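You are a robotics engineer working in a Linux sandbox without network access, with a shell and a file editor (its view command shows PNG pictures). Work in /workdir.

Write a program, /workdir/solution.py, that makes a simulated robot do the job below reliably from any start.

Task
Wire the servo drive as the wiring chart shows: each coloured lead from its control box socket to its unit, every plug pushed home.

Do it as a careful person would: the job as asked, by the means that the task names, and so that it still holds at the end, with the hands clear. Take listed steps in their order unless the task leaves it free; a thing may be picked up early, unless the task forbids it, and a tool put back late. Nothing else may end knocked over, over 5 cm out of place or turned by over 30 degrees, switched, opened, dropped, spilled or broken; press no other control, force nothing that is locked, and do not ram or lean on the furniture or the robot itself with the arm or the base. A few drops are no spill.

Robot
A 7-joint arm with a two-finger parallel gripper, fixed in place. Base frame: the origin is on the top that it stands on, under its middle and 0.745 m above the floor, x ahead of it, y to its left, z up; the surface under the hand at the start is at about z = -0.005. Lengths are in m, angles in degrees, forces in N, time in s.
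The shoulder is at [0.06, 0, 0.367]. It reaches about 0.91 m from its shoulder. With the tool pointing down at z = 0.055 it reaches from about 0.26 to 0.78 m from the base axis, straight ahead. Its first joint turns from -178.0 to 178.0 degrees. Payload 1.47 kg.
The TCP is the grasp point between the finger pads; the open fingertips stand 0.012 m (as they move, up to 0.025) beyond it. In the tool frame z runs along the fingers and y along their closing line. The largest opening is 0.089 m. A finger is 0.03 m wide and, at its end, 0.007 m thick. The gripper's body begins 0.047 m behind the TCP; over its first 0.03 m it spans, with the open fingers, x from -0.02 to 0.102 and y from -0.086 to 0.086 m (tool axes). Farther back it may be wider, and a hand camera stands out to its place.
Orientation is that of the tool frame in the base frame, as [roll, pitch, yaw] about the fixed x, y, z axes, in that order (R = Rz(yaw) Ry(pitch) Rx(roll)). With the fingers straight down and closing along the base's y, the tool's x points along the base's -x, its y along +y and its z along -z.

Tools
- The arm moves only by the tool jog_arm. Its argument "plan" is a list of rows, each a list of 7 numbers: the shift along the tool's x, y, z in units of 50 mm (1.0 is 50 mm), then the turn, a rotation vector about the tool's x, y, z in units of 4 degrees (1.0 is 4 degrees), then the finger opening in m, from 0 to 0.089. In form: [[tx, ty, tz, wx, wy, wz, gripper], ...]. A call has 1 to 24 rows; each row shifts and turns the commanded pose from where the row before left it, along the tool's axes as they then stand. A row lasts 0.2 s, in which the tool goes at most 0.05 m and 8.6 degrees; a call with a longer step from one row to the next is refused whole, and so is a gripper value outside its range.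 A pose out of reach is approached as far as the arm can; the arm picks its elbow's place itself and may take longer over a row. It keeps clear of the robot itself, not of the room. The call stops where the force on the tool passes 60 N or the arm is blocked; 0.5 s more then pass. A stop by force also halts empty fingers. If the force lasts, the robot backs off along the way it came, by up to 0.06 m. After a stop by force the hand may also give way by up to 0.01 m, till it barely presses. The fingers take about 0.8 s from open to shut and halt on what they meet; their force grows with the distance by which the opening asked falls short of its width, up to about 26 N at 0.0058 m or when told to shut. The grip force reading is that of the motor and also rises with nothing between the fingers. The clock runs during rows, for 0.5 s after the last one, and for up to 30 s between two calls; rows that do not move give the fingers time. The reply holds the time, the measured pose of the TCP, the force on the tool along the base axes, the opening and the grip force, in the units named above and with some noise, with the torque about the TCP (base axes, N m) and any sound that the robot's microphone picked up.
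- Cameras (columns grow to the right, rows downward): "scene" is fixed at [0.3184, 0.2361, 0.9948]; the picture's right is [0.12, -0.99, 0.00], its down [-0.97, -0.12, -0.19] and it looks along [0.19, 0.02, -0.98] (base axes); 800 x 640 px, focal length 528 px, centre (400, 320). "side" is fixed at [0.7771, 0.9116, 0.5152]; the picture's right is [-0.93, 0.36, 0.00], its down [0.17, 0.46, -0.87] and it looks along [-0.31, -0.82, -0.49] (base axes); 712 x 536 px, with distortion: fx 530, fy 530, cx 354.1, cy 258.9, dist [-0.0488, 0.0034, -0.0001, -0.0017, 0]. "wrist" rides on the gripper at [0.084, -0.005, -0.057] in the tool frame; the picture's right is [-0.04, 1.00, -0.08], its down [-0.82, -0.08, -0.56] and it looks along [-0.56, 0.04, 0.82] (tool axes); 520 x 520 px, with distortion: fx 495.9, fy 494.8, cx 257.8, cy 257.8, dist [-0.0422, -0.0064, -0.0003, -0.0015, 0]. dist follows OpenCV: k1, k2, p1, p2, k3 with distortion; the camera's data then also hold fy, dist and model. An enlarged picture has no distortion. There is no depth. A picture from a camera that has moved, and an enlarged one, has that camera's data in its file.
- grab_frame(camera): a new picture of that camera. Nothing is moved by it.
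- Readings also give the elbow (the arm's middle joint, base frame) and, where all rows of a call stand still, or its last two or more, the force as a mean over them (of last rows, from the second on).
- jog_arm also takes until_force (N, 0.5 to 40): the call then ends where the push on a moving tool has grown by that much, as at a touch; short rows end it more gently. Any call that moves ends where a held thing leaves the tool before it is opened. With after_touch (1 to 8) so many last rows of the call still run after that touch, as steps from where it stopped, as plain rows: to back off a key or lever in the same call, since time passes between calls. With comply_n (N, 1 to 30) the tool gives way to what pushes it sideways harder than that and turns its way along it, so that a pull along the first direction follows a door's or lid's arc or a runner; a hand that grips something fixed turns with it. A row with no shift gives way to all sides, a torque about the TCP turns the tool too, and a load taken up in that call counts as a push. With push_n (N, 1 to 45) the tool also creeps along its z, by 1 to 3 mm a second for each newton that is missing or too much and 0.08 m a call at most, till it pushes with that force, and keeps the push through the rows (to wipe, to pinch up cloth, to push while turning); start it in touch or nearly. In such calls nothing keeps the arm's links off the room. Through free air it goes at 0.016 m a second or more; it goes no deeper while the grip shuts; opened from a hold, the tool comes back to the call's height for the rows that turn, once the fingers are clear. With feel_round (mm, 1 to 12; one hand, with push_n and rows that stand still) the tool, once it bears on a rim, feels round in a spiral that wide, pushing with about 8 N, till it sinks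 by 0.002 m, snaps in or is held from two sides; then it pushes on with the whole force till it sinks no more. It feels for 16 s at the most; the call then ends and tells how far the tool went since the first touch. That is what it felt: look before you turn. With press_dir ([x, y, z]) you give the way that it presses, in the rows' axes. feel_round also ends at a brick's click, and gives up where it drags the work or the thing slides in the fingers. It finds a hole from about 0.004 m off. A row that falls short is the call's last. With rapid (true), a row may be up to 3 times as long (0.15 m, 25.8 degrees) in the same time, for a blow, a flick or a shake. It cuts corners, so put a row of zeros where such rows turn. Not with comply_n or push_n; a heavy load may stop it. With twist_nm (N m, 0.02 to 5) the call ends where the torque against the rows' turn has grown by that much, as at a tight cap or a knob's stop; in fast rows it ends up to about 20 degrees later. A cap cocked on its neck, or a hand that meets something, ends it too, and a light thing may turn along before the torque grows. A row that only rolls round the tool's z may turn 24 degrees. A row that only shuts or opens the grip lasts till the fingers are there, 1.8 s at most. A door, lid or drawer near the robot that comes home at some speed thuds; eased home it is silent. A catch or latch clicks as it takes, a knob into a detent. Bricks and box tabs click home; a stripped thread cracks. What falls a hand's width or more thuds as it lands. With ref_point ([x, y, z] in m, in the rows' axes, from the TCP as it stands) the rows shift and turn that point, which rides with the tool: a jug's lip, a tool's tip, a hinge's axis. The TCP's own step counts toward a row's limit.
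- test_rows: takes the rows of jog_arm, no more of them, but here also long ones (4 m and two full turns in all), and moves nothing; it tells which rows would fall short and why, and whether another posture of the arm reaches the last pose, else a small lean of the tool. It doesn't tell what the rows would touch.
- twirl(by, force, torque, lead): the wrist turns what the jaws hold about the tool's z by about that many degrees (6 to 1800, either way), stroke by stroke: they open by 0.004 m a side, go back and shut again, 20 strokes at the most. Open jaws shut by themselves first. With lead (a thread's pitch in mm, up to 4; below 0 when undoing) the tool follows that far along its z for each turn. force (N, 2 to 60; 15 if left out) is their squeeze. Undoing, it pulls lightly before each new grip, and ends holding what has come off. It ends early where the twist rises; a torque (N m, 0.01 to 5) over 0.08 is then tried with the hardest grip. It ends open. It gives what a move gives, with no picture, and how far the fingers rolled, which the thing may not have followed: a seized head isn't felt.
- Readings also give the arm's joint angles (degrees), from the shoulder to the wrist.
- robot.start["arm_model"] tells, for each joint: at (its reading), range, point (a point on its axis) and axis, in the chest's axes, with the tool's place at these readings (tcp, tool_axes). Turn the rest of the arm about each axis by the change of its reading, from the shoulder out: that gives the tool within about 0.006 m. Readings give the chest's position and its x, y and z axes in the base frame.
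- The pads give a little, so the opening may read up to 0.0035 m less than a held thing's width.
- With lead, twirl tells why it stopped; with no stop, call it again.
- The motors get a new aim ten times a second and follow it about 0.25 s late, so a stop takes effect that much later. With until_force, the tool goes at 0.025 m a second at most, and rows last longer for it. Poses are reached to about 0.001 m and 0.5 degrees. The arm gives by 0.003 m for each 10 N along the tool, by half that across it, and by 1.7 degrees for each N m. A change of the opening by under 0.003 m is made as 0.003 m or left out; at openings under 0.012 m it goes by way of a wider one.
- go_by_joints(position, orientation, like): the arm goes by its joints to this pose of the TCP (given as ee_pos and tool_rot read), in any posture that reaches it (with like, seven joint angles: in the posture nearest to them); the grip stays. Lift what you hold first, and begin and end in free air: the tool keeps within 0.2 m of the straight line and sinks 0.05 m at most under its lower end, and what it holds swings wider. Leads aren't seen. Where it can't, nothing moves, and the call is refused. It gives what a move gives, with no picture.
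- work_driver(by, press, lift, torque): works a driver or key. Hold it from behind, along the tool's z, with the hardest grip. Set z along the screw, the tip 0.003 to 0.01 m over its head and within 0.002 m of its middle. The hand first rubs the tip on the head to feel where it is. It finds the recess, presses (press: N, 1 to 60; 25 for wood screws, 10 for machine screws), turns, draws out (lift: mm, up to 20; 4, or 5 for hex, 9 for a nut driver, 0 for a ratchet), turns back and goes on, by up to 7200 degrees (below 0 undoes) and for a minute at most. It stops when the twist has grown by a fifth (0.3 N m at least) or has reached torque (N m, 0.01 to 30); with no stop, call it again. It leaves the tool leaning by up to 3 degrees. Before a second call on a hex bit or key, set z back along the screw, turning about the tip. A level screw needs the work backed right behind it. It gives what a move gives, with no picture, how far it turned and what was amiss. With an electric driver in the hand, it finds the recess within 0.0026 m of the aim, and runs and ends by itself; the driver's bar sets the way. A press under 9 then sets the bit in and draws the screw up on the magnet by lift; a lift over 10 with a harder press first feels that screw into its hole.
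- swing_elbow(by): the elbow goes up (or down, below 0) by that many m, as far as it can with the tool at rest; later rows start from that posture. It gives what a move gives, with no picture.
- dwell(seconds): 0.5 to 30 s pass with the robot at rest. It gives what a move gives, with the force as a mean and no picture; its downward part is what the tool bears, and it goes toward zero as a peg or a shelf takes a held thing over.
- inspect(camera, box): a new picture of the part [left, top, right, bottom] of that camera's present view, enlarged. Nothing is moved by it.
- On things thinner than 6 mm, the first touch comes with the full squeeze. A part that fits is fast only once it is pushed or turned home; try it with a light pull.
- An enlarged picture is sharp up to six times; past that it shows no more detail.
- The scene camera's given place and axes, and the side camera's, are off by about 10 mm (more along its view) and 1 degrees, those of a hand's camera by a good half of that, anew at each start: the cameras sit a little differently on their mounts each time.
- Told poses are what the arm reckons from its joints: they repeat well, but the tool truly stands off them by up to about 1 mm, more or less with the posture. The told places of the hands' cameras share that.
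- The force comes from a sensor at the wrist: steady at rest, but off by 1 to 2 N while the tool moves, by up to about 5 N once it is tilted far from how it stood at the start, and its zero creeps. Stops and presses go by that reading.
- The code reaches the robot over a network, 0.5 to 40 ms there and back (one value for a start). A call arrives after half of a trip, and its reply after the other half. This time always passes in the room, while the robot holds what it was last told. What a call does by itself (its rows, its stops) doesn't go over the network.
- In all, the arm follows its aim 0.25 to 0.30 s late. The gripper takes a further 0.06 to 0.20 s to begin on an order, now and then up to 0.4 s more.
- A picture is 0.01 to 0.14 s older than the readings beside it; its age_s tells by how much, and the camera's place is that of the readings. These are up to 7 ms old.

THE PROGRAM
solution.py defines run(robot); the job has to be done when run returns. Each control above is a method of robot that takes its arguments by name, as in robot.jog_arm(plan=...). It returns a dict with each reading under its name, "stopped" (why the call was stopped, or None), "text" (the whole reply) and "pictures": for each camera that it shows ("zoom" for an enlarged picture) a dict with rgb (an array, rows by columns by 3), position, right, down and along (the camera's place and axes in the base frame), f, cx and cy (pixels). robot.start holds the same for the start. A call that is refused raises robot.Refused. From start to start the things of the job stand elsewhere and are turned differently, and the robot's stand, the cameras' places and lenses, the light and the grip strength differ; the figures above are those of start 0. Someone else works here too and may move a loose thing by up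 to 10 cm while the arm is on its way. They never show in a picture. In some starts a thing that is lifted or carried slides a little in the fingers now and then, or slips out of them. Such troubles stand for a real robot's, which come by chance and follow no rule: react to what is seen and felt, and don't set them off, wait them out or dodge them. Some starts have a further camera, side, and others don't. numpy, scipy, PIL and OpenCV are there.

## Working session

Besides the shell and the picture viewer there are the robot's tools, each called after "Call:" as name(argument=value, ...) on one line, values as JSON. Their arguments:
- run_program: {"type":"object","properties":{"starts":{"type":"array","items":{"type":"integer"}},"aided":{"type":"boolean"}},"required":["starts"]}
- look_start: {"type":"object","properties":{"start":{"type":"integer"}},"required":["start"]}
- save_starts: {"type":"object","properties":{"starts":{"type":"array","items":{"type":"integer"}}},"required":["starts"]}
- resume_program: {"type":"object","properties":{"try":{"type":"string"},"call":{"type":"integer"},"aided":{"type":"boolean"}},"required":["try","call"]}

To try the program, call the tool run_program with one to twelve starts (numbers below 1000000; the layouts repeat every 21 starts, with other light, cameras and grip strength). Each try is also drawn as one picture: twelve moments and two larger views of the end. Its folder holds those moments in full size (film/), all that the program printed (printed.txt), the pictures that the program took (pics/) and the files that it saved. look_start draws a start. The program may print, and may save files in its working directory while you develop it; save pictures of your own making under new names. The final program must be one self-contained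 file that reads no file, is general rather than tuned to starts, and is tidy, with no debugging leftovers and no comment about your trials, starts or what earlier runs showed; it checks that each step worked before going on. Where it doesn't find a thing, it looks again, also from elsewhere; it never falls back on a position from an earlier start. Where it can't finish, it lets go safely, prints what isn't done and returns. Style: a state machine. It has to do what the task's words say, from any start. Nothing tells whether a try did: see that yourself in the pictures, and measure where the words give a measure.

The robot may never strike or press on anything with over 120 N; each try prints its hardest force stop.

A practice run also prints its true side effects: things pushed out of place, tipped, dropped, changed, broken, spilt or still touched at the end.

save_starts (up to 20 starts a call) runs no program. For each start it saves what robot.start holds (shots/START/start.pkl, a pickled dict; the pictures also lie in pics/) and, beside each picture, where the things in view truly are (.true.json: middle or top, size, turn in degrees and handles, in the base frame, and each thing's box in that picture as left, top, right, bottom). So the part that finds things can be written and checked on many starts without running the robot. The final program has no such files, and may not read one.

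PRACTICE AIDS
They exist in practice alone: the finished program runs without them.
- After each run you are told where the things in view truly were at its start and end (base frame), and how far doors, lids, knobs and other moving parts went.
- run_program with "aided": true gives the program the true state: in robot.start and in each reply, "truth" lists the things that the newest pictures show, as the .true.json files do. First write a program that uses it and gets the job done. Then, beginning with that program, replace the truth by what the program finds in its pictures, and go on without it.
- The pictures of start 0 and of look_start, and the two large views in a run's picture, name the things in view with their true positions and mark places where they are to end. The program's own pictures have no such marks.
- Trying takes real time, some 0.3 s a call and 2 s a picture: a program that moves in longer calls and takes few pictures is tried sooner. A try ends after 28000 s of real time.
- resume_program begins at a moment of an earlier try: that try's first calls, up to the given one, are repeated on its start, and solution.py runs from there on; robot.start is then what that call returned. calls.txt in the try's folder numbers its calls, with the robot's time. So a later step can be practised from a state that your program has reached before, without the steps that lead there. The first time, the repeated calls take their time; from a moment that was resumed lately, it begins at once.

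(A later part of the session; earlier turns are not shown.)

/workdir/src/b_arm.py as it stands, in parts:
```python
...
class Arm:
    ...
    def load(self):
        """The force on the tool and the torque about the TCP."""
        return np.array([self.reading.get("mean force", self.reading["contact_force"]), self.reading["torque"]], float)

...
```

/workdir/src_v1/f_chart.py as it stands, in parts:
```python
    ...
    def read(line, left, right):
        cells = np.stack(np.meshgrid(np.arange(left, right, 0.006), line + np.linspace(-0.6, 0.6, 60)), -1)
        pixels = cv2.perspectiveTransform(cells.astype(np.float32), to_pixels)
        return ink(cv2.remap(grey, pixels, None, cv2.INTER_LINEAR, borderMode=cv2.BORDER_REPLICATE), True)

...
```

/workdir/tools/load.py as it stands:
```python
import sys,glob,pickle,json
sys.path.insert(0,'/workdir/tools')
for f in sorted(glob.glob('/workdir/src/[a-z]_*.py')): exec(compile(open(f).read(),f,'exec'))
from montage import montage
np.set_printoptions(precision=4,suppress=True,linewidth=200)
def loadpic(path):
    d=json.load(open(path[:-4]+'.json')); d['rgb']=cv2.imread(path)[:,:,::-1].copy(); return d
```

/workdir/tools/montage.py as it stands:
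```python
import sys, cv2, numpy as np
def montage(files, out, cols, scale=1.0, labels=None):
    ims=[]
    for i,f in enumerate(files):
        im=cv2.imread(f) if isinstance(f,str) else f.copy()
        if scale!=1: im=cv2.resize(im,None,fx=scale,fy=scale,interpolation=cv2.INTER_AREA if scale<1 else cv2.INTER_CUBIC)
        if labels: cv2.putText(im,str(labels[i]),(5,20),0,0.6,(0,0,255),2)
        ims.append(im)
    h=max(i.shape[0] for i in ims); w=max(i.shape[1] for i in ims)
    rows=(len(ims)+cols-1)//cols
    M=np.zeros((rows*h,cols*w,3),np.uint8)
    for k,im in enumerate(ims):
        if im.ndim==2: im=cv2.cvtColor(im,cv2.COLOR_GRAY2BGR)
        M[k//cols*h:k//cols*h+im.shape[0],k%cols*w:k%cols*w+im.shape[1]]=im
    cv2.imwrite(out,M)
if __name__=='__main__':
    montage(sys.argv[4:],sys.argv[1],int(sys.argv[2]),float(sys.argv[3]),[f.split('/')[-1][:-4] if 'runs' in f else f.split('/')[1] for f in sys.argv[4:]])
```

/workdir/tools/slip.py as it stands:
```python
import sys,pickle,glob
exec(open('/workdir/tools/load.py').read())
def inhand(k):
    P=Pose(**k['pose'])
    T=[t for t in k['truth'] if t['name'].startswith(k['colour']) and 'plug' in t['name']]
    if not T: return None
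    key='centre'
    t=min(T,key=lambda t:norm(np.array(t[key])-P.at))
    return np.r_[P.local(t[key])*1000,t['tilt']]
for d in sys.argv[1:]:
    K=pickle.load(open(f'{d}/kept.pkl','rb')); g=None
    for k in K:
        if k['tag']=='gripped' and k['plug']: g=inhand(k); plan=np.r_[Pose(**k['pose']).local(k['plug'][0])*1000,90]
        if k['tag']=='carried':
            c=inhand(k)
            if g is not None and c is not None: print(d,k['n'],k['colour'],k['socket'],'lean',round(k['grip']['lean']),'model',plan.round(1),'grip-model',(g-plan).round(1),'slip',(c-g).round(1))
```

```bash
cd /workdir && cat > tools/ins.py <<'E'
import sys,re
for spec in sys.argv[1:]:
    d,*idx=spec.split(':')
    t=open(f'runs/{d}/trace.txt').read()
    for i,m in enumerate(re.finditer(r'(INSERT (\d+)[^\n]*)\n(\[\[.*?\]\])',t,re.S)):
        o=re.search(r'OFF \S+ \d (\S+)',t[m.end():])
        if not idx or m.group(2) in idx[0].split(','): print(d,re.sub(r' +',' ',m.group(1))[7:],'off',o and o.group(1)[:7])
        if idx and m.group(2) in idx[0].split(','): print(re.sub(r' +',' ',m.group(3)))
E
cat > tools/tr.sh <<'E'
#!/bin/sh
# tr.sh run from to
awk -v a=$2 -v b=$3 '{ if ($1 ~ /^[0-9]+$/) n=$1+0; if (n>=a && n<=b) print }' /workdir/runs/$1/trace.txt | sed "s/the force on the tool changed by as much as was asked.*/FORCE/; s/jog_arm //; s/'//g; s/out of reach, approached as far as the arm can/OOR/" | cut -c1-${4:-230}
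E
chmod +x tools/tr.sh; python tools/ins.py 014_start2 014_start4 014_start6 014_start10; python tools/ins.py 014_start4:171,286; grep OFF runs/014_start[246]/trace.txt | awk '{printf "%s %s %.1f; ", $2,$3,$4*1000}'
```

```text
014_start2 80 blue 1 roll 0 first [-0.1 -9.5 -0.9] end [-0.1 -0. -0.3 1.6 -0.8] max 26.0 snap off 0.00023
014_start2 115 blue 5 roll 25 first [ 0.6 -7.3 -0. ] end [ 0.3 -4.6 -0. -1.1 0.7] max 10.2  off -0.0024
014_start2 173 red 0 roll 0 first [ -0.5 -10.8 0.2] end [-0.3 -7. -0. 0. -1. ] max 9.9  off 0.00506
014_start2 197 red 0 roll 0 first [ -0.1 -28.7 -0.4] end [ -0.2 -22.8 0.4 -2.6 0.4] max 36.7 snap off -0.0001
014_start2 236 red 4 roll -25 first [ 0.3 -10.3 -1. ] end [ 0.1 -1. -0.8 -1.5 1.1] max 21.3 snap off -0.0003
014_start2 301 yellow 6 roll -25 first [ -0.1 -10.3 -0.7] end [-0.6 -0.3 -0.2 0.8 0.4] max 18.1 snap off -0.0001
014_start2 339 yellow 3 roll 0 first [ 0.5 -9. -0.8] end [ 0.4 0.6 -1. -1.9 -0.9] max 20.0 snap off 0.00015
014_start2 406 green 7 roll -25 first [ 0.1 -11.2 0.3] end [-0.4 -1.1 -0. -2. -0.2] max 19.2 snap off -8.0231
014_start2 476 green 2 roll 0 first [ 0.3 -10. -0.7] end [ 0.1 -0.5 -0.8 -1. -1. ] max 19.7 snap off -1.8536
014_start4 109 blue 5 roll 25 first [ -0.3 -10.5 -0.5] end [-0. -0.6 0.4 -0.8 0. ] max 20.1 snap off -0.0029
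014_start4 145 blue 1 roll 0 first [ 0. -10.8 0.3] end [-0.2 -6.9 0.5 1.5 0.1] max 11.0  off 0.00561
014_start4 171 blue 1 roll 0 first [ 0.2 -27.4 -1. ] end [ -0.4 -26.5 -1.4 -0.9 0. ] max 42.6  off 0.00436
014_start4 198 blue 1 roll 0 first [ 0.4 -26.1 -0.6] end [ 0.1 -21.8 2.5 -2.6 0.3] max 41.6 snap off -9.5678
014_start4 259 green 2 roll 0 first [ 0.4 -11. -0.5] end [-0.1 -6.6 0.7 0.8 0.1] max 10.7  off 0.00539
014_start4 286 green 2 roll 0 first [ -0.3 -28.5 -1.6] end [ -0.6 -27.4 -2.3 -1.9 0. ] max 42.7  off 0.00474
014_start4 310 green 2 roll 0 first [ -0.1 -27.3 0.6] end [ -0.8 -22.8 2.7 -4. -0.6] max 34.1 snap off -0.0002
014_start4 372 green 7 roll -25 first [ -0.2 -11.1 -0.5] end [-0.6 -1.8 -0.6 -2.7 -0.4] max 25.5 snap off 0.00071
014_start4 484 red 4 roll 0 first [ -0.7 -11.2 -0.1] end [-0.3 -0.2 1.1 -1.3 1.3] max 28.5 snap off -0.0008
014_start4 542 red 0 roll 0 first [ -0.8 -10.3 0. ] end [-0.4 -0.4 0.6 0.5 0.6] max 20.3 snap off -0.0001
014_start4 580 yellow 3 roll 0 first [ -0.1 -10.8 -0. ] end [-0.5 -1.5 0.8 0.6 0.1] max 17.3 snap off 0.00037
014_start4 716 yellow 6 roll -25 first [ 0.8 -12.6 0.7] end [-1. -1.8 0.3 -1. 1.2] max 17.6 snap off -0.0001
014_start6 81 blue 1 roll 0 first [ -0. -10.5 0.6] end [-0.9 -1. 1.1 -1.7 -1. ] max 15.6 snap off -0.0001
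014_start6 117 blue 5 roll 0 first [ 0. -18.6 0.3] end [ -0.7 -13.6 1.2 -0.5 -0.4] max 10.2  off -0.0008
014_start6 178 red 0 roll 0 first [ -0.3 -10.5 0.6] end [-0.7 -4.6 1.4 -1.5 -1. ] max 7.9  off 0.00333
014_start6 202 red 0 roll 0 first [ 0. -26.1 -1.3] end [ -0.4 -22.2 -1.2 -0.9 0.3] max 25.9 snap off -0.0003
014_start6 240 red 4 roll 0 first [ -1. -12.3 0.8] end [-1. -2.6 1.1 -0.9 -1.5] max 10.5 snap off -0.0012
014_start6 279 green 7 roll -25 first [ 0.4 -12.3 0.3] end [-0.9 -1.4 1.1 1.8 0.1] max 18.3 snap off -0.0008
014_start6 364 green 2 roll 0 first [ 0.1 -13.3 -0.2] end [-0.8 -3.2 1.2 0.5 -0.4] max 11.0 snap off -0.0011
014_start6 453 yellow 6 roll -25 first [ 0. -11.4 0.3] end [-0.5 -1.3 0.8 0.4 -0.6] max 19.6 snap off -0.0011
014_start6 526 yellow 3 roll 0 first [ -0.2 -11.5 0.4] end [-0.8 -1.4 1.6 -2.4 -1.1] max 16.6 snap off -0.0006
014_start10 86 blue 1 roll 0 first [ -0.3 -12.1 -0.4] end [-0. -0.9 1.1 0.5 0.2] max 12.4 snap off -0.0001
014_start10 147 blue 5 roll 25 first [ 0.1 -10.9 0. ] end [-0.1 -5.4 0.8 -0.2 -1.7] max 8.7  off -0.0022
014_start10 207 green 7 roll -10 first [ 0. -10.2 0.2] end [-0.2 -6.4 0.6 -0.4 -0.2] max 5.9  off 0.00558
014_start10 270 green 2 roll 0 first [ 1.3 -30.2 -0.2] end [ 0.1 -0.4 1.4 -0.1 -0.3] max 39.8 snap off -0.0002
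014_start10 407 red 0 roll 0 first [ 0.8 -12.2 -1. ] end [-0.3 -0.7 1.2 -1.2 -0.1] max 13.8 snap off -0.0007
014_start4 171 blue 1 roll 0 first [ 0.2 -27.4 -1. ] end [ -0.4 -26.5 -1.4 -0.9 0. ] max 42.6  off 0.00436
[[ 8. 0.2 -27.4 -1. 0.7 -4.7 1. -0.02 -0.01 -0.4 0.3 10.4 ]
 [ 16. -0.1 -27.4 -2.1 1.3 -11.1 1.6 0.02 -0.01 -0.9 0.6 10.4 ]
 [ 20. -0.2 -26.9 -2.7 1.8 -17.8 3.1 0.06 -0.01 -0.8 0.4 10.4 ]
 [ 24. -0.3 -26.8 -2.8 1.6 -21.5 3. 0.03 -0.04 -1.1 0.6 10.4 ]
 [ 28. -0.2 -26.7 -2.6 0.9 -24.4 1.9 0.03 -0.04 -0.9 0.5 10.4 ]
 [ 32. -0.2 -26.7 -2.7 2.1 -29.9 4.5 0.01 -0.04 -1.2 0.7 10.4 ]
 [ 36. -0.3 -26.6 -2.7 1.2 -33. 3.4 0.02 -0.03 -1.3 0.5 10.4 ]
 [ 40. -0.3 -26.5 -2.6 1.7 -37.7 3.6 0.01 -0.03 -1.4 0.5 10.4 ]
 [ 44. -0.3 -26.7 -2.6 2.2 -42.2 3.8 0.04 -0.05 -1.8 0.6 10.4 ]
 [ 44. -0.1 -26.7 -2.5 1.1 -42.6 3.1 0. 0. -1.6 0.1 10.4 ]
 [ 2. -0.2 -26.4 -1.8 0.4 -1.2 -0.1 0.04 0. -1.6 0. 10.8 ]
 [ 0. -0.4 -26.5 -1.4 -0.2 -0.3 0.1 0. -0.01 -0.9 0. 10.4 ]]
014_start4 286 green 2 roll 0 first [ -0.3 -28.5 -1.6] end [ -0.6 -27.4 -2.3 -1.9 0. ] max 42.7  off 0.00474
[[ 8. -0.3 -28.5 -1.6 -0. -5.3 0.5 -0.01 -0. -0.6 0.3 10.8 ]
 [ 16. -0.4 -28.1 -3. 0.6 -12.9 1.6 -0.01 -0.02 -1.1 0.6 10.8 ]
 [ 20. -0.4 -27.9 -3.3 0.4 -18.2 1.1 0.04 -0.01 -1.4 0.3 10.8 ]
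 [ 24. -0.4 -27.9 -3.4 1.4 -22. 3.2 0.02 -0.01 -1.6 0.3 10.8 ]
 [ 28. -0.4 -28.1 -3.5 0.6 -25.6 2.6 0.04 -0.04 -1.9 0.5 10.8 ]
 [ 32. -0.4 -27.9 -3.5 1.5 -31.3 5.3 0. -0.04 -1.7 0.5 10.8 ]
 [ 36. -0.4 -27.9 -3.4 1.2 -34.7 4.7 0.03 -0.02 -1.9 0.2 10.8 ]
 [ 40. -0.4 -27.8 -3.5 0.5 -38.1 4.2 0.06 -0.04 -2.3 0.4 10.8 ]
 [ 44. -0.2 -27.7 -3.2 0.7 -41.4 3.3 0.05 -0.02 -1.8 0.3 10.8 ]
 [ 44. -0.2 -27.6 -3.1 0.1 -42.7 1.5 0.07 0.01 -1.6 0. 10.8 ]
 [ 2. -0.6 -27.3 -2.2 0.6 -2.1 0.4 -0.02 0.01 -1.9 0. 10.8 ]
 [ 0. -0.6 -27.4 -2.3 0.1 -1. -0.1 -0.01 0. -1.9 0. 10.8 ]]
blue 1 0.2; blue 5 -2.4; red 0 5.1; red 0 5.1; red 0 -0.2; red 4 -0.3; yellow 6 -0.2; yellow 3 0.2; green 7 -0.1; green 2 -0.0; blue 1 0.6; blue 5 -2.5; red 0 -0.2; red 4 -0.1; yellow 6 -0.4; yellow 3 0.1; green 7 0.2; green 2 -0.2; blue 5 -2.9; blue 1 5.6; blue 1 5.6; blue 1 4.4; blue 1 4.5; blue 1 -0.1; green 2 5.4; green 2 5.5; green 2 4.7; green 2 4.8; green 2 -0.2; green 7 0.7; red 4 -0.8; red 0 -0.2; yellow 3 0.4; yellow 6 -0.2; blue 5 -3.1; blue 1 0.0; green 2 -0.2; green 7 0.6; red 4 -0.1; red 0 -0.2; yellow 3 0.6; yellow 6 -0.0; blue 1 -0.1; blue 5 -0.8; red 0 3.3; red 0 3.4; red 0 -0.3; red 4 -1.2; green 7 -0.8; yellow 6 -1.2; yellow 3 -0.7; blue 1 0.0; blue 5 -1.0; red 0 -0.3; red 4 -0.9; green 7 -0.7; green 2 0.7; yellow 6 -1.2; yellow 3 -0.7; 
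```

```bash
cd /workdir && tools/tr.sh 014_start4 381 390; tools/tr.sh 014_start4 414 420; echo; tools/tr.sh 014_start10 229 237; tools/tr.sh 014_start10 426 433;  tools/tr.sh 014_start6 363 367; ls runs/014_start*/ | tr '\n' ' '
```

```text
  381 grab_frame {camera: wrist} []
  382 {plan: 8} 711.5 [0.2603, 0.2363, 0.3983] [-179.9, -9.7, 137.2] F [0.7, 0.0, 0.2] g 0.0889 q [14, -36, 21, 135, 22, 83, -109] []
  383 grab_frame {camera: wrist} []
MOVES [(red, None, np.float64(41.1)), (yellow, None, np.float64(17.8))]
MOVE yellow None
STATE approach
  384 {plan: 24} 720.5 [0.2931, 0.0587, 0.105] [179.9, -0.5, -2.6] F [0.9, 0.2, 0.2] g 0.0598 q [-19, -11, 43, 174, 28, 15, -2] []
  385 {plan: 3} 721.7 [0.2943, 0.0515, 0.0926] [179.9, 0.0, -8.3] F [0.6, -0.1, 0.3] g 0.0598 q [-25, -6, 45, 174, 22, 11, 6] []
  386 grab_frame {camera: wrist} []
STATE pick
  387 {plan: 5} 722.5 [0.294, 0.0516, 0.0929] [179.9, 0.0, -8.3] F [0.7, 0.0, 0.4] g 0.0216 q [-25, -6, 45, 174, 23, 11, 6] [stops so far: 1, "stopped in row 1: the arm was blocked (arm near the robots body); the commanded pose is
TROUBLE the arm was stopped
  388 grab_frame {camera: side} []
STATE recover
  389 {plan: 1} 723.3 [0.2942, 0.0515, 0.093] [179.9, 0.0, -8.3] F [0.7, -0.1, 0.3] g 0.0176 q [-25, -6, 45, 174, 23, 11, 6] [stops so far: 1]
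  390 {plan: 3} 724.9 [0.2941, 0.0515, 0.093] [179.9, 0.0, -8.3] F [0.5, 0.1, 0.3] g 0.0238 q [-25, -6, 45, 174, 23, 11, 6] [stops so far: 1]
  414 {plan: 9} 771.8 [0.2719, 0.2257, 0.366] [-179.8, -9.9, 137.1] F [0.7, -0.2, 0.1] g 0.0889 q [12, -35, 22, 139, 22, 78, -113] [stops so far: 2]
  415 grab_frame {camera: wrist} []
MOVES [(red, None, np.float64(41.1)), (yellow, None, np.float64(33.9))]
MOVE yellow None
STATE approach
  416 {plan: 24} 780.5 [0.2982, 0.0569, 0.1016] [-179.9, -0.5, -5.6] F [0.9, -0.2, 0.3] g 0.0601 q [-24, -9, 46, 173, 28, 14, 1] [stops so far: 2]
  417 {plan: 3} 781.3 [0.2981, 0.0559, 0.1002] [-180.0, -0.5, -6.6] F [0.8, -0.1, -0.2] g 0.0601 q [-25, -9, 47, 174, 27, 13, 2] [stops so far: 3, "stopped in row 2: the arm was blocked (arm near the robots body); the commanded po
TROUBLE the arm was stopped
  418 grab_frame {camera: side} []
STATE recover
  419 {plan: 1} 782.1 [0.2984, 0.056, 0.1002] [-180.0, -0.5, -6.6] F [0.8, -0.2, -0.2] g 0.0601 q [-25, -9, 47, 173, 27, 13, 2] [stops so far: 3]
  420 {plan: 3} 783.3 [0.2984, 0.056, 0.1002] [-180.0, -0.5, -6.6] F [0.8, -0.1, -0.2] g 0.0601 q [-25, -9, 47, 173, 27, 13, 2] [stops so far: 3]

  229 {plan: 6} 429.6 [0.779, 0.2287, 0.0614] [-170.0, 18.2, -88.3] F [-8.0, -31.9, 2.9] g 0.0116 q [16, 72, -3, 51, 25, 45, 89] []
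  230 {plan: 5} 431.2 [0.7787, 0.2288, 0.0614] [-169.7, 18.2, -88.2] F [-8.4, -35.4, 3.9] g 0.0116 q [16, 72, -3, 52, 26, 44, 88] []
  231 {plan: 6} 433.0 [0.7786, 0.2291, 0.0615] [-169.6, 18.2, -88.0] F [-6.6, -38.1, 2.5] g 0.0116 q [16, 72, -3, 52, 26, 44, 88] []
  232 {plan: 5} 434.6 [0.7782, 0.234, 0.0655] [-169.9, 18.6, -86.6] F [-10.5, -38.5, 7.1] g 0.0127 q [16, 72, -2, 50, 25, 46, 87] [heard: snap]
  233 {plan: 20} 439.2 [0.778, 0.2336, 0.0655] [-169.9, 18.5, -86.4] F [-2.3, -2.0, 0.4] g 0.0125 q [15, 72, -2, 51, 25, 46, 87] []
  234 {plan: 4} 440.6 [0.778, 0.2335, 0.0655] [-169.9, 18.5, -86.4] F [-2.2, -2.1, 0.4] g 0.0125 q [15, 72, -2, 51, 25, 46, 87] []
  235 {plan: 4} 441.6 [0.7779, 0.2328, 0.0658] [-169.9, 19.3, -86.4] F [0.5, 0.0, -0.1] g 0.0108 q [15, 72, -1, 51, 26, 46, 86] [stopped in row 4: the held thing left the tool; the commanded pose is now the measured one]
TROUBLE the arm was stopped
  236 grab_frame {camera: side} []
STATE recover
  237 {plan: 1} 442.5 [0.778, 0.2328, 0.0658] [-169.9, 19.3, -86.4] F [0.1, 0.3, 0.2] g 0.0108 q [15, 72, -1, 51, 26, 46, 86] []
  426 {plan: 3} 880.9 [0.3192, 0.0639, 0.0272] [-179.9, 11.9, -17.9] F [0.3, 0.0, 0.1] g 0.0168 q [38, 22, -18, 155, 48, 19, -9] []
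  427 grab_frame {camera: wrist} []
STATE carry
  428 {plan: 5, until_force: 4.0} 885.0 [0.3355, 0.0577, 0.1098] [-179.9, 11.9, -18.0] F [0.4, 0.2, -0.4] g 0.0168 q [47, 2, -37, 158, 12, 32, 16] []
  429 {plan: 14, until_force: 4.0} 895.6 [0.1965, 0.2514, 0.1023] [-156.7, 11.3, -83.1] F [-0.1, 0.1, -0.2] g 0.0168 q [147, 23, -66, 154, 175, -1, -3] ["OOR: row 14 (row 14: the arm would meet the robots body; short by "]
  430 {plan: 3, until_force: 4.0} 896.4 [0.1964, 0.2513, 0.1023] [-156.7, 11.3, -83.1] F [-0.1, 0.0, -0.1] g 0.0168 q [147, 23, -66, 154, 175, -1, -3] ["OOR: row 1 (row 1: the arm would meet the robots body; short by 0."]
  431 grab_frame {camera: wrist} []
STATE find_hole
  432 {plan: 15} 897.2 [0.1964, 0.2513, 0.1023] [-156.7, 11.3, -83.1] F [0.0, 0.0, -0.2] g 0.0168 q [147, 23, -66, 154, 175, -1, -3] ["OOR: row 1 (row 1: the arm would meet the robots body; short by 0."]
TROUBLE the arm fell short
  433 grab_frame {camera: side} []
STATE recover
  363 {plan: 4} 673.1 [0.5608, -0.1722, 0.0541] [179.9, 3.5, -139.2] F [-0.5, -0.7, 0.2] g 0.0173 q [1, 40, -21, 113, 33, 30, 96] []
  364 {plan: 4} 674.4 [0.5607, -0.1725, 0.0536] [179.7, 4.5, -139.1] F [-1.2, -0.7, 2.2] g 0.0173 q [0, 40, -20, 114, 34, 30, 94] []
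INSERT 364 green 2 roll 0 first [  0.1 -13.3  -0.2] end [-0.8 -3.2  1.2  0.5 -0.4] max 11.0 snap
[[  6.     0.1  -13.3   -0.2   -1.3   -3.4    1.4   -0.03   0.    -0.1   -0.1   17.3 ]
 [  9.    -0.   -13.1   -0.1   -2.5   -8.1    3.1    0.01   0.01  -0.5   -0.4   17.3 ]
 [ 12.    -0.7   -8.5    1.2   -0.7   -3.7    0.6   -0.     0.01  -0.3   -0.3   17.3 ]
 [ 16.    -0.4   -6.7    1.2   -3.8   -9.8    3.5    0.04   0.    -0.6   -0.4   17.3 ]
 [ 20.    -0.8   -3.3    1.2   -2.4  -11.     2.7    0.01   0.02  -0.3   -0.5   17.3 ]
 [  2.    -0.8   -3.3    1.1   -0.2   -0.6   -0.3    0.08   0.03  -0.5   -0.5   17.3 ]
 [  0.    -0.8   -3.2    1.2   -0.9   -0.9    1.5    0.02   0.01   0.5   -0.4   17.3 ]]
  365 {plan: 3} 675.8 [0.5607, -0.1726, 0.0536] [179.8, 4.5, -139.1] F [-0.1, -1.2, 0.6] g 0.0235 q [0, 40, -20, 114, 34, 30, 94] []
  366 {plan: 4, until_force: 5} 677.7 [0.5597, -0.1742, 0.078] [-179.9, 4.6, -139.0] F [-0.4, -0.2, 0.1] g 0.0235 q [2, 37, -22, 115, 32, 32, 95] [stopped in row 3: FORCE
TROUBLE the arm was stopped
  367 grab_frame {camera: side} []
STATE recover
runs/014_start10/: calls.txt film film.png kept.pkl log.pkl pics plan0047.png plan0057.png plan0097.png plan0120.png plan0159.png plan0181.png plan0246.png plan0281.png plan0303.png plan0326.png plan0349.png plan0375.png plan0418.png plan0445.png plan0472.png plan0494.png plan0523.png plan0548.png plan0574.png plan0595.png printed.txt side0235.png side0291.png side0432.png side0459.png side0509.png side0536.png side0561.png side0610.png solution.py trace.txt  runs/014_start2/: calls.txt film film.png kept.pkl log.pkl pics plan0044.png plan0054.png plan0091.png plan0126.png plan0151.png plan0209.png plan0248.png plan0271.png plan0312.png plan0351.png plan0377.png plan0420.png plan0446.png printed.txt solution.py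 trace.txt  runs/014_start4/: calls.txt film film.png kept.pkl log.pkl pics plan0046.png plan0056.png plan0079.png plan0120.png plan0211.png plan0233.png plan0322.png plan0344.png plan0383.png plan0399.png plan0415.png plan0428.png plan0450.png plan0495.png plan0515.png plan0553.png plan0592.png plan0690.png printed.txt side0387.png side0403.png side0417.png side0677.png solution.py trace.txt  runs/014_start6/: calls.txt film film.png kept.pkl log.pkl pics plan0045.png plan0055.png plan0092.png plan0128.png plan0153.png plan0214.png plan0251.png plan0290.png plan0317.png plan0339.png plan0378.png plan0403.png plan0427.png plan0467.png plan0480.png plan0501.png printed.txt side0305.png side0327.png side0366.png side0389.png side0469.png solution.py trace.txt 
```

```bash
cd /workdir && python tools/slip.py runs/014_start4 | tail -4; tools/tr.sh 014_start6 298 309 250; tools/tr.sh 014_start6 324 331 250;  tools/tr.sh 014_start6 385 393 250; tools/tr.sh 014_start10 288 294 250; python tools/montage.py /tmp/m.png 3 1 runs/014_start6/plan{0251,0290,0317,0339,0378,0403,0427,0467,0480}.png
```

```text
runs/014_start4 527 red 0 lean 4 model [-8.7  0.5 18.6 90. ] grip-model [-0.2 -0.9  0.9  0. ] slip [ 1.8 -0.2  0.   0. ]
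runs/014_start4 566 yellow 3 lean 4 model [-9.1  0.2 19.4 90. ] grip-model [ 0.1 -0.8  0.9  0. ] slip [ 0.8  0.3 -0.1  0. ]
runs/014_start4 606 yellow 6 lean 12 model [-9.3  0.1 21.8 90. ] grip-model [ 0.1 -0.5  0.9  0. ] slip [ 1.3 -0.6 -0.3  0. ]
runs/014_start4 701 yellow 6 lean 12 model [-8.9  0.2 22.4 90. ] grip-model [ 0.1 -0.2  0.9  0. ] slip [ 0.8 -0.7 -0.6  0. ]
  298 {plan: 3} 538.7 [0.6571, -0.3509, 0.0182] [-180.0, -0.2, -43.1] F [-1.2, -0.5, 3.4] g 0.018 q [-30, 72, -1, 54, 1, 53, 12] []
  299 {plan: 3} 539.9 [0.6571, -0.3509, 0.0182] [-179.9, -0.2, -43.0] F [-0.3, -0.3, 4.1] g 0.018 q [-30, 72, -1, 55, 1, 53, 12] []
  300 {plan: 3} 541.1 [0.6571, -0.3509, 0.0182] [-179.9, -0.2, -43.0] F [-0.4, 0.0, 4.3] g 0.018 q [-30, 72, -1, 55, 1, 53, 12] []
  301 {plan: 3} 543.1 [0.6566, -0.3508, 0.0177] [-180.0, -0.2, -43.0] F [-1.5, 0.0, 5.5] g 0.0025 q [-30, 72, -1, 55, 1, 53, 12] []
  302 grab_frame {camera: wrist} []
STATE lay_out
  303 {plan: 2, until_force: 4.0} 544.3 [0.6646, -0.3429, 0.0272] [-179.9, -0.1, -53.4] F [-0.7, -0.8, 0.8] g 0.0025 q [-28, 72, -3, 54, 3, 54, 22] []
  304 {plan: 5, until_force: 4.0} 548.5 [0.6639, -0.3427, 0.1168] [-179.9, 0.0, -53.4] F [-0.2, -1.2, -0.3] g 0.0025 q [-28, 61, -3, 58, 3, 61, 22] []
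  305 {plan: 6, until_force: 4.0} 552.3 [0.5948, -0.3596, 0.1166] [-179.9, 0.0, -60.8] F [1.8, -0.7, -0.7] g 0.0025 q [-30, 49, -5, 81, 5, 50, 24] [stopped in row 5: FORCE
TROUBLE the lead has caught on something
  306 grab_frame {camera: side} []
STATE recover
  307 {plan: 1} 553.1 [0.5948, -0.3593, 0.1166] [-179.9, 0.0, -60.8] F [1.3, -0.9, -0.6] g 0.0025 q [-30, 49, -5, 81, 5, 50, 24] []
  308 {plan: 6, until_force: 4.0} 558.3 [0.6564, -0.3505, 0.0207] [179.7, 0.0, -43.4] F [-0.7, -0.7, 0.4] g 0.0025 q [-30, 72, -2, 55, 2, 53, 12] []
  309 {plan: 3} 559.8 [0.6564, -0.3508, 0.0211] [179.7, -0.1, -43.2] F [-0.4, -0.8, 0.8] g 0.0235 q [-30, 72, -2, 55, 2, 53, 12] []
  324 {plan: 3} 588.6 [0.5997, -0.3455, 0.0195] [-179.8, 3.7, -110.1] F [-0.4, -0.7, 0.8] g 0.0168 q [-26, 61, -10, 77, 18, 44, 66] []
  325 grab_frame {camera: wrist} []
STATE carry
  326 {plan: 5, until_force: 4.0} 592.6 [0.5976, -0.3509, 0.1042] [-179.8, 3.7, -110.1] F [-0.4, -0.6, 0.5] g 0.0168 q [-26, 51, -12, 80, 16, 52, 66] []
  327 {plan: 9, until_force: 4.0} 600.0 [0.5508, -0.2002, 0.0988] [-179.9, 4.1, -136.5] F [1.5, -2.6, 0.0] g 0.0168 q [-8, 32, -15, 115, 22, 33, 97] [stopped in row 9: FORCE
TROUBLE the lead has caught on something
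  328 grab_frame {camera: side} []
STATE recover
  329 {plan: 1} 600.8 [0.5507, -0.2005, 0.0987] [-179.9, 4.1, -136.5] F [1.0, -2.5, 0.0] g 0.0168 q [-8, 32, -15, 115, 22, 33, 97] []
  330 {plan: 14, until_force: 4.0} 611.2 [0.5995, -0.3463, 0.0229] [179.9, 3.8, -109.7] F [-0.1, -0.4, 0.7] g 0.0168 q [-26, 60, -10, 77, 18, 45, 66] []
  331 {plan: 3} 612.6 [0.5996, -0.3463, 0.0229] [179.9, 3.8, -109.7] F [-0.1, -0.3, 0.9] g 0.0245 q [-26, 60, -10, 77, 18, 45, 66] []
  385 {plan: 3} 710.0 [0.5302, -0.4966, 0.0184] [179.9, 0.3, -32.0] F [-1.7, 1.4, 4.6] g 0.0185 q [-38, 71, -15, 58, 17, 53, -22] []
  386 {plan: 3} 711.2 [0.5303, -0.4964, 0.0184] [179.8, 0.2, -32.0] F [-0.7, -0.2, 3.8] g 0.018 q [-38, 71, -15, 59, 17, 52, -22] []
  387 {plan: 3} 712.8 [0.531, -0.4956, 0.018] [179.9, 0.0, -31.9] F [0.0, 1.5, 3.7] g 0.0035 q [-38, 71, -14, 59, 17, 52, -22] []
  388 grab_frame {camera: wrist} []
STATE lay_out
  389 {plan: 8, until_force: 4.0} 713.9 [0.5269, -0.4977, 0.0177] [179.7, 0.2, -32.0] F [-2.0, -0.2, 4.0] g 0.0035 q [-38, 70, -15, 60, 17, 52, -22] [stopped in row 1: FORCE
TROUBLE the lead has caught on something
  390 grab_frame {camera: side} []
STATE recover
  391 {plan: 1} 714.7 [0.5269, -0.4977, 0.0177] [179.7, 0.2, -32.0] F [-2.2, -0.2, 3.6] g 0.0035 q [-38, 70, -15, 60, 17, 52, -22] []
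  392 {plan: 1, until_force: 4.0} 715.5 [0.5304, -0.4955, 0.0182] [-179.9, 0.0, -32.0] F [-0.4, -0.4, 0.1] g 0.0035 q [-38, 70, -14, 59, 17, 52, -22] []
  393 {plan: 3} 717.1 [0.5304, -0.4957, 0.0193] [-179.9, 0.0, -32.1] F [-0.1, -0.3, 0.4] g 0.0235 q [-38, 70, -14, 60, 17, 52, -22] []
  288 {plan: 3} 538.1 [0.6744, 0.1573, 0.0238] [179.9, -0.3, 0.7] F [0.7, -0.1, 1.6] g 0.0176 q [22, 58, -10, 82, 12, 41, 7] []
  289 {plan: 3} 539.7 [0.6741, 0.1572, 0.0238] [179.8, -0.1, 0.7] F [0.0, -0.3, -0.2] g 0.0036 q [22, 58, -10, 82, 12, 41, 7] []
  290 grab_frame {camera: wrist} []
STATE lay_out
  291 {plan: 13, until_force: 4.0} 550.3 [0.6571, -0.0833, 0.0351] [179.8, -0.1, 0.7] F [-0.1, -0.4, -0.6] g 0.0036 q [2, 52, -11, 92, 14, 37, -17] [stopped in row 13: FORCE
TROUBLE the lead has caught on something
  292 grab_frame {camera: side} []
STATE recover
  293 {plan: 1} 551.1 [0.6566, -0.0827, 0.0342] [179.8, -0.1, 0.7] F [-0.2, -0.2, -0.7] g 0.0036 q [2, 52, -11, 92, 14, 37, -17] []
  294 {plan: 13, until_force: 4.0} 561.4 [0.6729, 0.158, 0.0264] [179.8, -0.1, 1.2] F [0.0, -0.7, -0.1] g 0.0036 q [22, 58, -10, 82, 12, 41, 7] []
```

View /tmp/m.png

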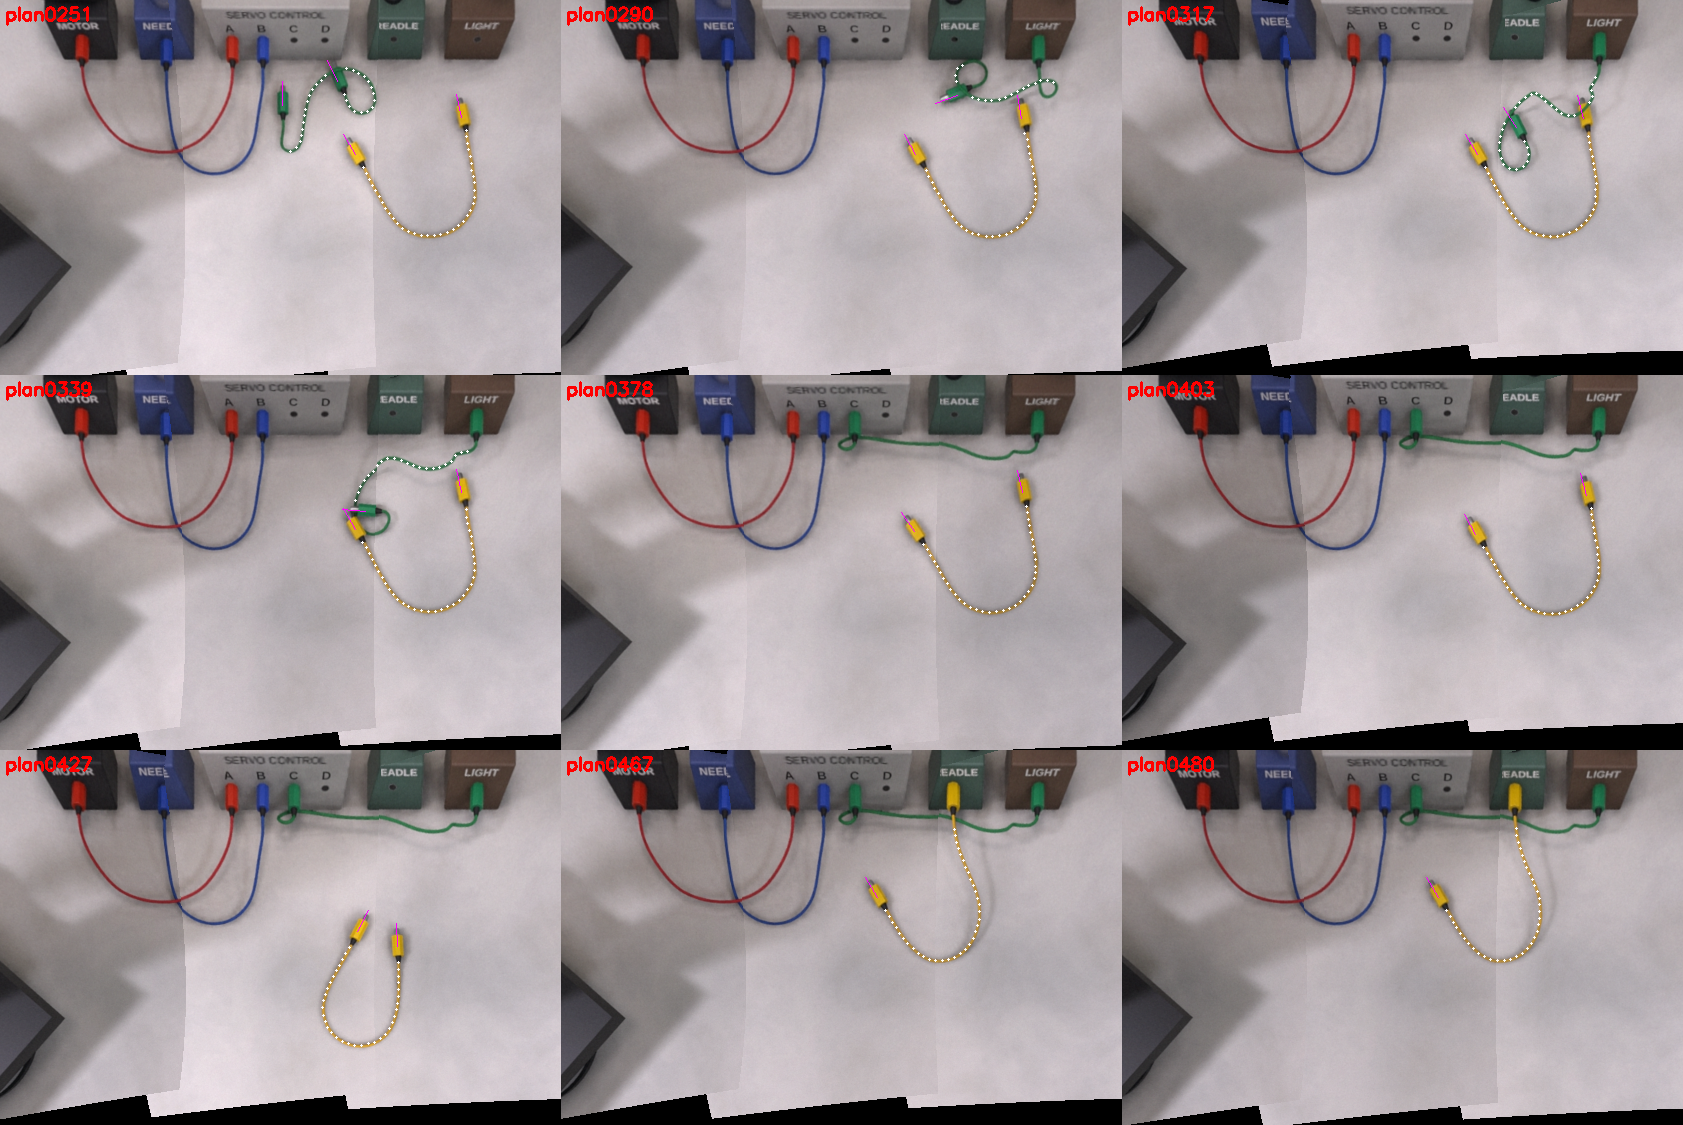

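```bash
cd /workdir && python tools/ins.py 014_start4:716; python tools/ins.py 014_start10:407; grep -h "^U " runs/014*/trace.txt | sort | uniq | awk '{printf "%s %s %s %s; ",$2,$3,$4,$5}'; cat > tools/kept.py <<'E'
import sys,pickle
exec(open('/workdir/tools/load.py').read())
ims=[];lab=[]
for spec in sys.argv[1:]:
    d,sel=spec.split(':'); sel=sel.split(',')
    for k in pickle.load(open(f'runs/{d}/kept.pkl','rb')):
        if 'picture' in k and (k['tag'] in sel or str(k['n']) in sel):
            ims.append(np.ascontiguousarray(k['picture']['rgb'][:,:,::-1])); lab.append(f"{d} {k['n']} {k['tag']} {k['colour']}")
montage(ims,'/tmp/m.png',min(len(ims),4),.75 if len(ims)>3 else 1,lab)
E
python tools/kept.py 014_start4:606,701 014_start6:lost
```

```text
014_start4 716 yellow 6 roll -25 first [ 0.8 -12.6 0.7] end [-1. -1.8 0.3 -1. 1.2] max 17.6 snap off -0.0001
[[ 6. 0.8 -12.6 0.7 0.4 -4.7 1.5 0. -0.03 0.1 -0.1 15.5 ]
 [ 9. 1. -12.5 0.7 0.1 -10. 3.8 0.03 -0.02 -0. -0. 15.5 ]
 [ 12. 0.9 -12.5 0.6 -0.1 -11. 2.2 0. -0.05 -0.4 0.1 15.5 ]
 [ 14. 0.9 -12.4 0.6 -1.4 -13. -0.1 -0.01 -0.06 -0.6 -0.1 15.5 ]
 [ 14. 0.9 -12.4 0.7 -0.6 -14.6 1.1 -0.01 -0.06 -0.6 -0.5 15.5 ]
 [ 6. -0.9 -12.5 2.1 0.1 -4.9 2. 0.04 0. 0.2 0. 15.5 ]
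 [ 9. -0.8 -12.5 2.1 -1.1 -9.4 0.9 0.07 0.02 0.3 0.3 15.5 ]
 [ 12. -0.8 -12.5 2. -0.6 -11. 0.9 0.09 0.03 0.8 0. 15.5 ]
 [ 14. -0.5 -12.5 2.3 -0.2 -13.7 2.2 0.03 -0. 1.3 0.7 15.5 ]
 [ 14. -0.5 -12.5 2.3 -0.3 -13.7 2.2 0.05 0.01 1.3 0.7 15.5 ]
 [ 6. 0.5 -12.6 -3.6 0.1 -4.4 0.9 0.05 -0.01 0.2 0.2 15.5 ]
 [ 9. 0.5 -12.6 -3.5 -0.2 -8.3 1. 0.09 -0.01 -0.1 0.4 15.5 ]
 [ 12. 0.5 -12.7 -3.6 -1.1 -12.9 2.4 0.03 -0.02 0.3 0.3 15.5 ]
 [ 14. 0.4 -12.4 -3.7 -1.3 -13.2 2.3 0. -0.03 0.7 0.1 15.5 ]
 [ 14. 0.4 -12.5 -3.8 -1.1 -13.9 1.1 0.01 -0.03 0.5 0.2 15.5 ]
 [ 6. 2.7 -12.5 1.9 0.2 -4.5 1.8 0.03 0. -0.3 -0. 15.5 ]
 [ 9. 2.7 -12.5 1.7 -0.5 -9.9 3.5 0.02 -0. -0.3 0.1 15.5 ]
 [ 12. 2.7 -12.5 1.7 -0.3 -10.9 2.3 0.02 -0.01 -0.5 0.2 15.5 ]
 [ 14. 2.8 -12.5 1.7 -0.4 -13.7 0.6 0.03 -0.01 -0.3 0.3 15.5 ]
 [ 14. 2.8 -12.5 1.6 -0.4 -13.9 0.6 0.05 0. -0.3 0.2 15.5 ]
 [ 6. -3.1 -12.4 1.4 0.4 -4.8 1.2 0.04 0.03 0.4 0.5 15.5 ]
 [ 9. -3.1 -12.3 1.4 -0.8 -9.4 1.5 0.09 0.04 0.4 0.9 15.5 ]
 [ 12. -3.2 -12.4 1.2 0. -11.1 2. 0.04 0.05 0.9 1.3 15.5 ]
 [ 14. -3.1 -12.4 1.2 -0.5 -13.9 3. 0.1 0.04 0.8 1.3 15.5 ]
 [ 14. -3. -12.4 1.1 -0.4 -13. -0.2 0.11 0.04 1.4 2.3 15.5 ]
 [ 6. 3.1 -12.5 -2. -0. -4.5 1.5 0.02 -0.02 -0.1 0.1 15.5 ]
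 [ 9. 3.1 -12.5 -2.2 -0.6 -8.6 0.9 -0.02 -0.03 -0. 0.3 15.5 ]
 [ 12. 3.1 -12.5 -2.3 -0.1 -12.4 3.3 0.02 0.02 -0.3 -0.1 15.5 ]
 [ 14. 3.2 -12.6 -2.2 -1.4 -12.8 0.4 0.08 -0.01 -0.4 -0.1 15.5 ]
 [ 14. 3.2 -12.5 -2.2 -0.5 -14.1 0.8 0.05 -0.04 -0.1 0.4 15.5 ]
 [ 6. -3. -12.5 -1.4 -0.4 -5.6 2. 0.01 0.03 -0. 0.2 15.5 ]
 [ 9. -3. -12.4 -1.4 0.1 -7.3 2.9 -0. 0.02 -0. 0.1 15.5 ]
 [ 12. -2.9 -12.4 -1.4 -1. -11.6 2.3 -0.01 0.01 -0.4 0.9 15.5 ]
 [ 14. -2.9 -12.4 -1.4 -0.4 -13.7 1.4 -0.03 0.01 -0.7 1.1 15.5 ]
 [ 14. -2.9 -12.4 -1.5 -0.4 -14. 1. -0.02 0.05 -1.1 1. 15.5 ]
 [ 6. -0.4 -11.2 -0.1 -1.1 -5. 1.9 0.01 0.02 -0.2 0. 15.5 ]
 [ 9. -0.7 -10.7 -0. -1.4 -7.8 3.1 0.01 0.02 -0.3 0.2 15.5 ]
 [ 12. -0.6 -9.3 0.3 -1.6 -7.4 0.9 0.03 0.03 -0.5 0.5 15.5 ]
 [ 16. -1. -7. 0.2 -1.1 -11.4 2.2 0. 0.01 -0.4 0.9 15.5 ]
 [ 20. -1. -6.1 0.2 -0.5 -15.7 2.3 0.01 0.01 -0.8 1. 15.5 ]
 [ 24. -1. -1.9 0.3 -0.5 -17.6 2.5 0.01 0.04 -0.8 1. 15.5 ]
 [ 2. -1. -1.8 0.3 1. -1.9 1.3 -0.02 0.03 -1. 1.2 15.5 ]
 [ 0. -1. -1.8 0.3 0.7 -0.7 0.2 -0.02 0.01 -1. 1.2 15.5 ]]
014_start10 407 red 0 roll 0 first [ 0.8 -12.2 -1. ] end [-0.3 -0.7 1.2 -1.2 -0.1] max 13.8 snap off -0.0007
[[ 6. 0.8 -12.2 -1. 0.3 -4.2 1.5 -0.02 0. -0.8 -0.4 16.8 ]
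 [ 9. 0.8 -12.2 -1.1 0. -6.9 1.1 -0.01 0.01 -1.1 -0.5 16.8 ]
 [ 12. 0.8 -12.2 -1. -0.9 -12.6 4. -0.02 -0.04 -1.7 -0.5 16.8 ]
 [ 14. 0.8 -12.2 -0.9 -0.1 -11.9 2.1 -0.03 0.03 -2.1 -1. 16.8 ]
 [ 14. 0.7 -12.2 -1. 0.4 -13.8 2.1 -0.01 -0.04 -2.2 -0.7 16.8 ]
 [ 6. 0. -10.5 1.5 -0.5 -2.9 -1.1 -0.03 0. -0.2 0.1 16.8 ]
 [ 9. -0.2 -7.4 1.1 -0.4 -3. -0.9 -0.06 0.01 -0.6 -0. 16.8 ]
 [ 16. 0. -4.7 1.2 -1.8 -9.8 2.5 -0.03 -0.01 -1.2 -0. 16.8 ]
 [ 20. -0.4 -0.7 1.2 -0.9 -10.5 2. -0.01 -0. -1.3 -0.1 16.8 ]
 [ 2. -0.2 -0.6 1.2 -1. -1.8 -1.7 -0.01 -0. -1.3 -0.2 16.8 ]
 [ 0. -0.3 -0.7 1.2 -0.8 -1.1 -0.6 0.01 0. -1.2 -0.1 16.8 ]]
blue -173 0.342 0.006; blue -186 0.353 0.006; blue -188 0.346 0.004; blue -201 0.35 0.003; blue 192 0.345 0.002; green -184 0.344 0.003; green -190 0.349 0.0; green -208 0.351 0.001; green -209 0.348 0.0; green -212 0.348 0.003; green -216 0.351 0.004; green 175 0.339 0.009; green 179 0.35 0.002; green 182 0.342 0.006; green 199 0.302 0.046; green 212 0.348 0.003; green 255 0.311 0.048; green 281 0.304 0.049; green 281 0.306 0.048; green 284 0.303 0.049; green 286 0.303 0.049; green 286 0.305 0.05; red -147 0.344 0.005; red -183 0.351 0.002; red -184 0.352 0.001; red -185 0.352 0.003; red -197 0.345 0.001; red -197 0.349 0.003; red -206 0.35 0.004; red 141 0.343 0.004; red 162 0.349 0.003; red 162 0.35 0.004; red 163 0.349 0.004; red 165 0.35 0.004; red 168 0.349 0.003; red 171 0.344 0.003; red 173 0.345 0.002; red 181 0.345 0.005; red 183 0.342 0.001; red 185 0.342 0.006; red 187 0.343 0.004; red 190 0.343 0.004; red 191 0.342 0.004; red 196 0.348 0.001; yellow -142 0.343 0.002; yellow -146 0.339 0.006; yellow -146 0.343 0.002; yellow -148 0.341 0.005; yellow -151 0.341 0.005; yellow -151 0.343 0.003; yellow -163 0.346 0.001; yellow -165 0.346 0.001; yellow -182 0.342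 0.006; yellow -209 0.342 0.005; yellow -234 0.342 0.007; yellow -236 0.349 0.006; yellow -251 0.348 0.004; yellow -84 0.344 0.002; yellow -90 0.342 0.003; yellow -91 0.343 0.003; yellow -92 0.34 0.005; yellow -92 0.343 0.003; yellow -93 0.341 0.005; yellow -94 0.341 0.005; yellow -94 0.343 0.003; yellow -95 0.34 0.006; yellow -95 0.341 0.005; yellow -98 0.341 0.005; yellow 115 0.348 0.004; yellow 138 0.348 0.003; yellow 149 0.347 0.006; yellow 149 0.35 0.004; yellow 151 0.344 0.004; yellow 155 0.341 0.006; yellow 157 0.344 0.004; yellow 158 0.348 0.001; yellow 160 0.343 0.005; yellow 161 0.343 0.005; yellow 161 0.345 0.005; yellow 162 0.344 0.005; yellow 163 0.343 0.005; yellow 166 0.344 0.004; yellow 170 0.345 0.003; yellow 171 0.343 0.005; yellow 171 0.347 0.003; yellow 173 0.345 0.003; yellow 175 0.344 0.002; yellow 181 0.35 0.001; yellow 261 0.343 0.004; yellow 70 0.348 0.005; 
```

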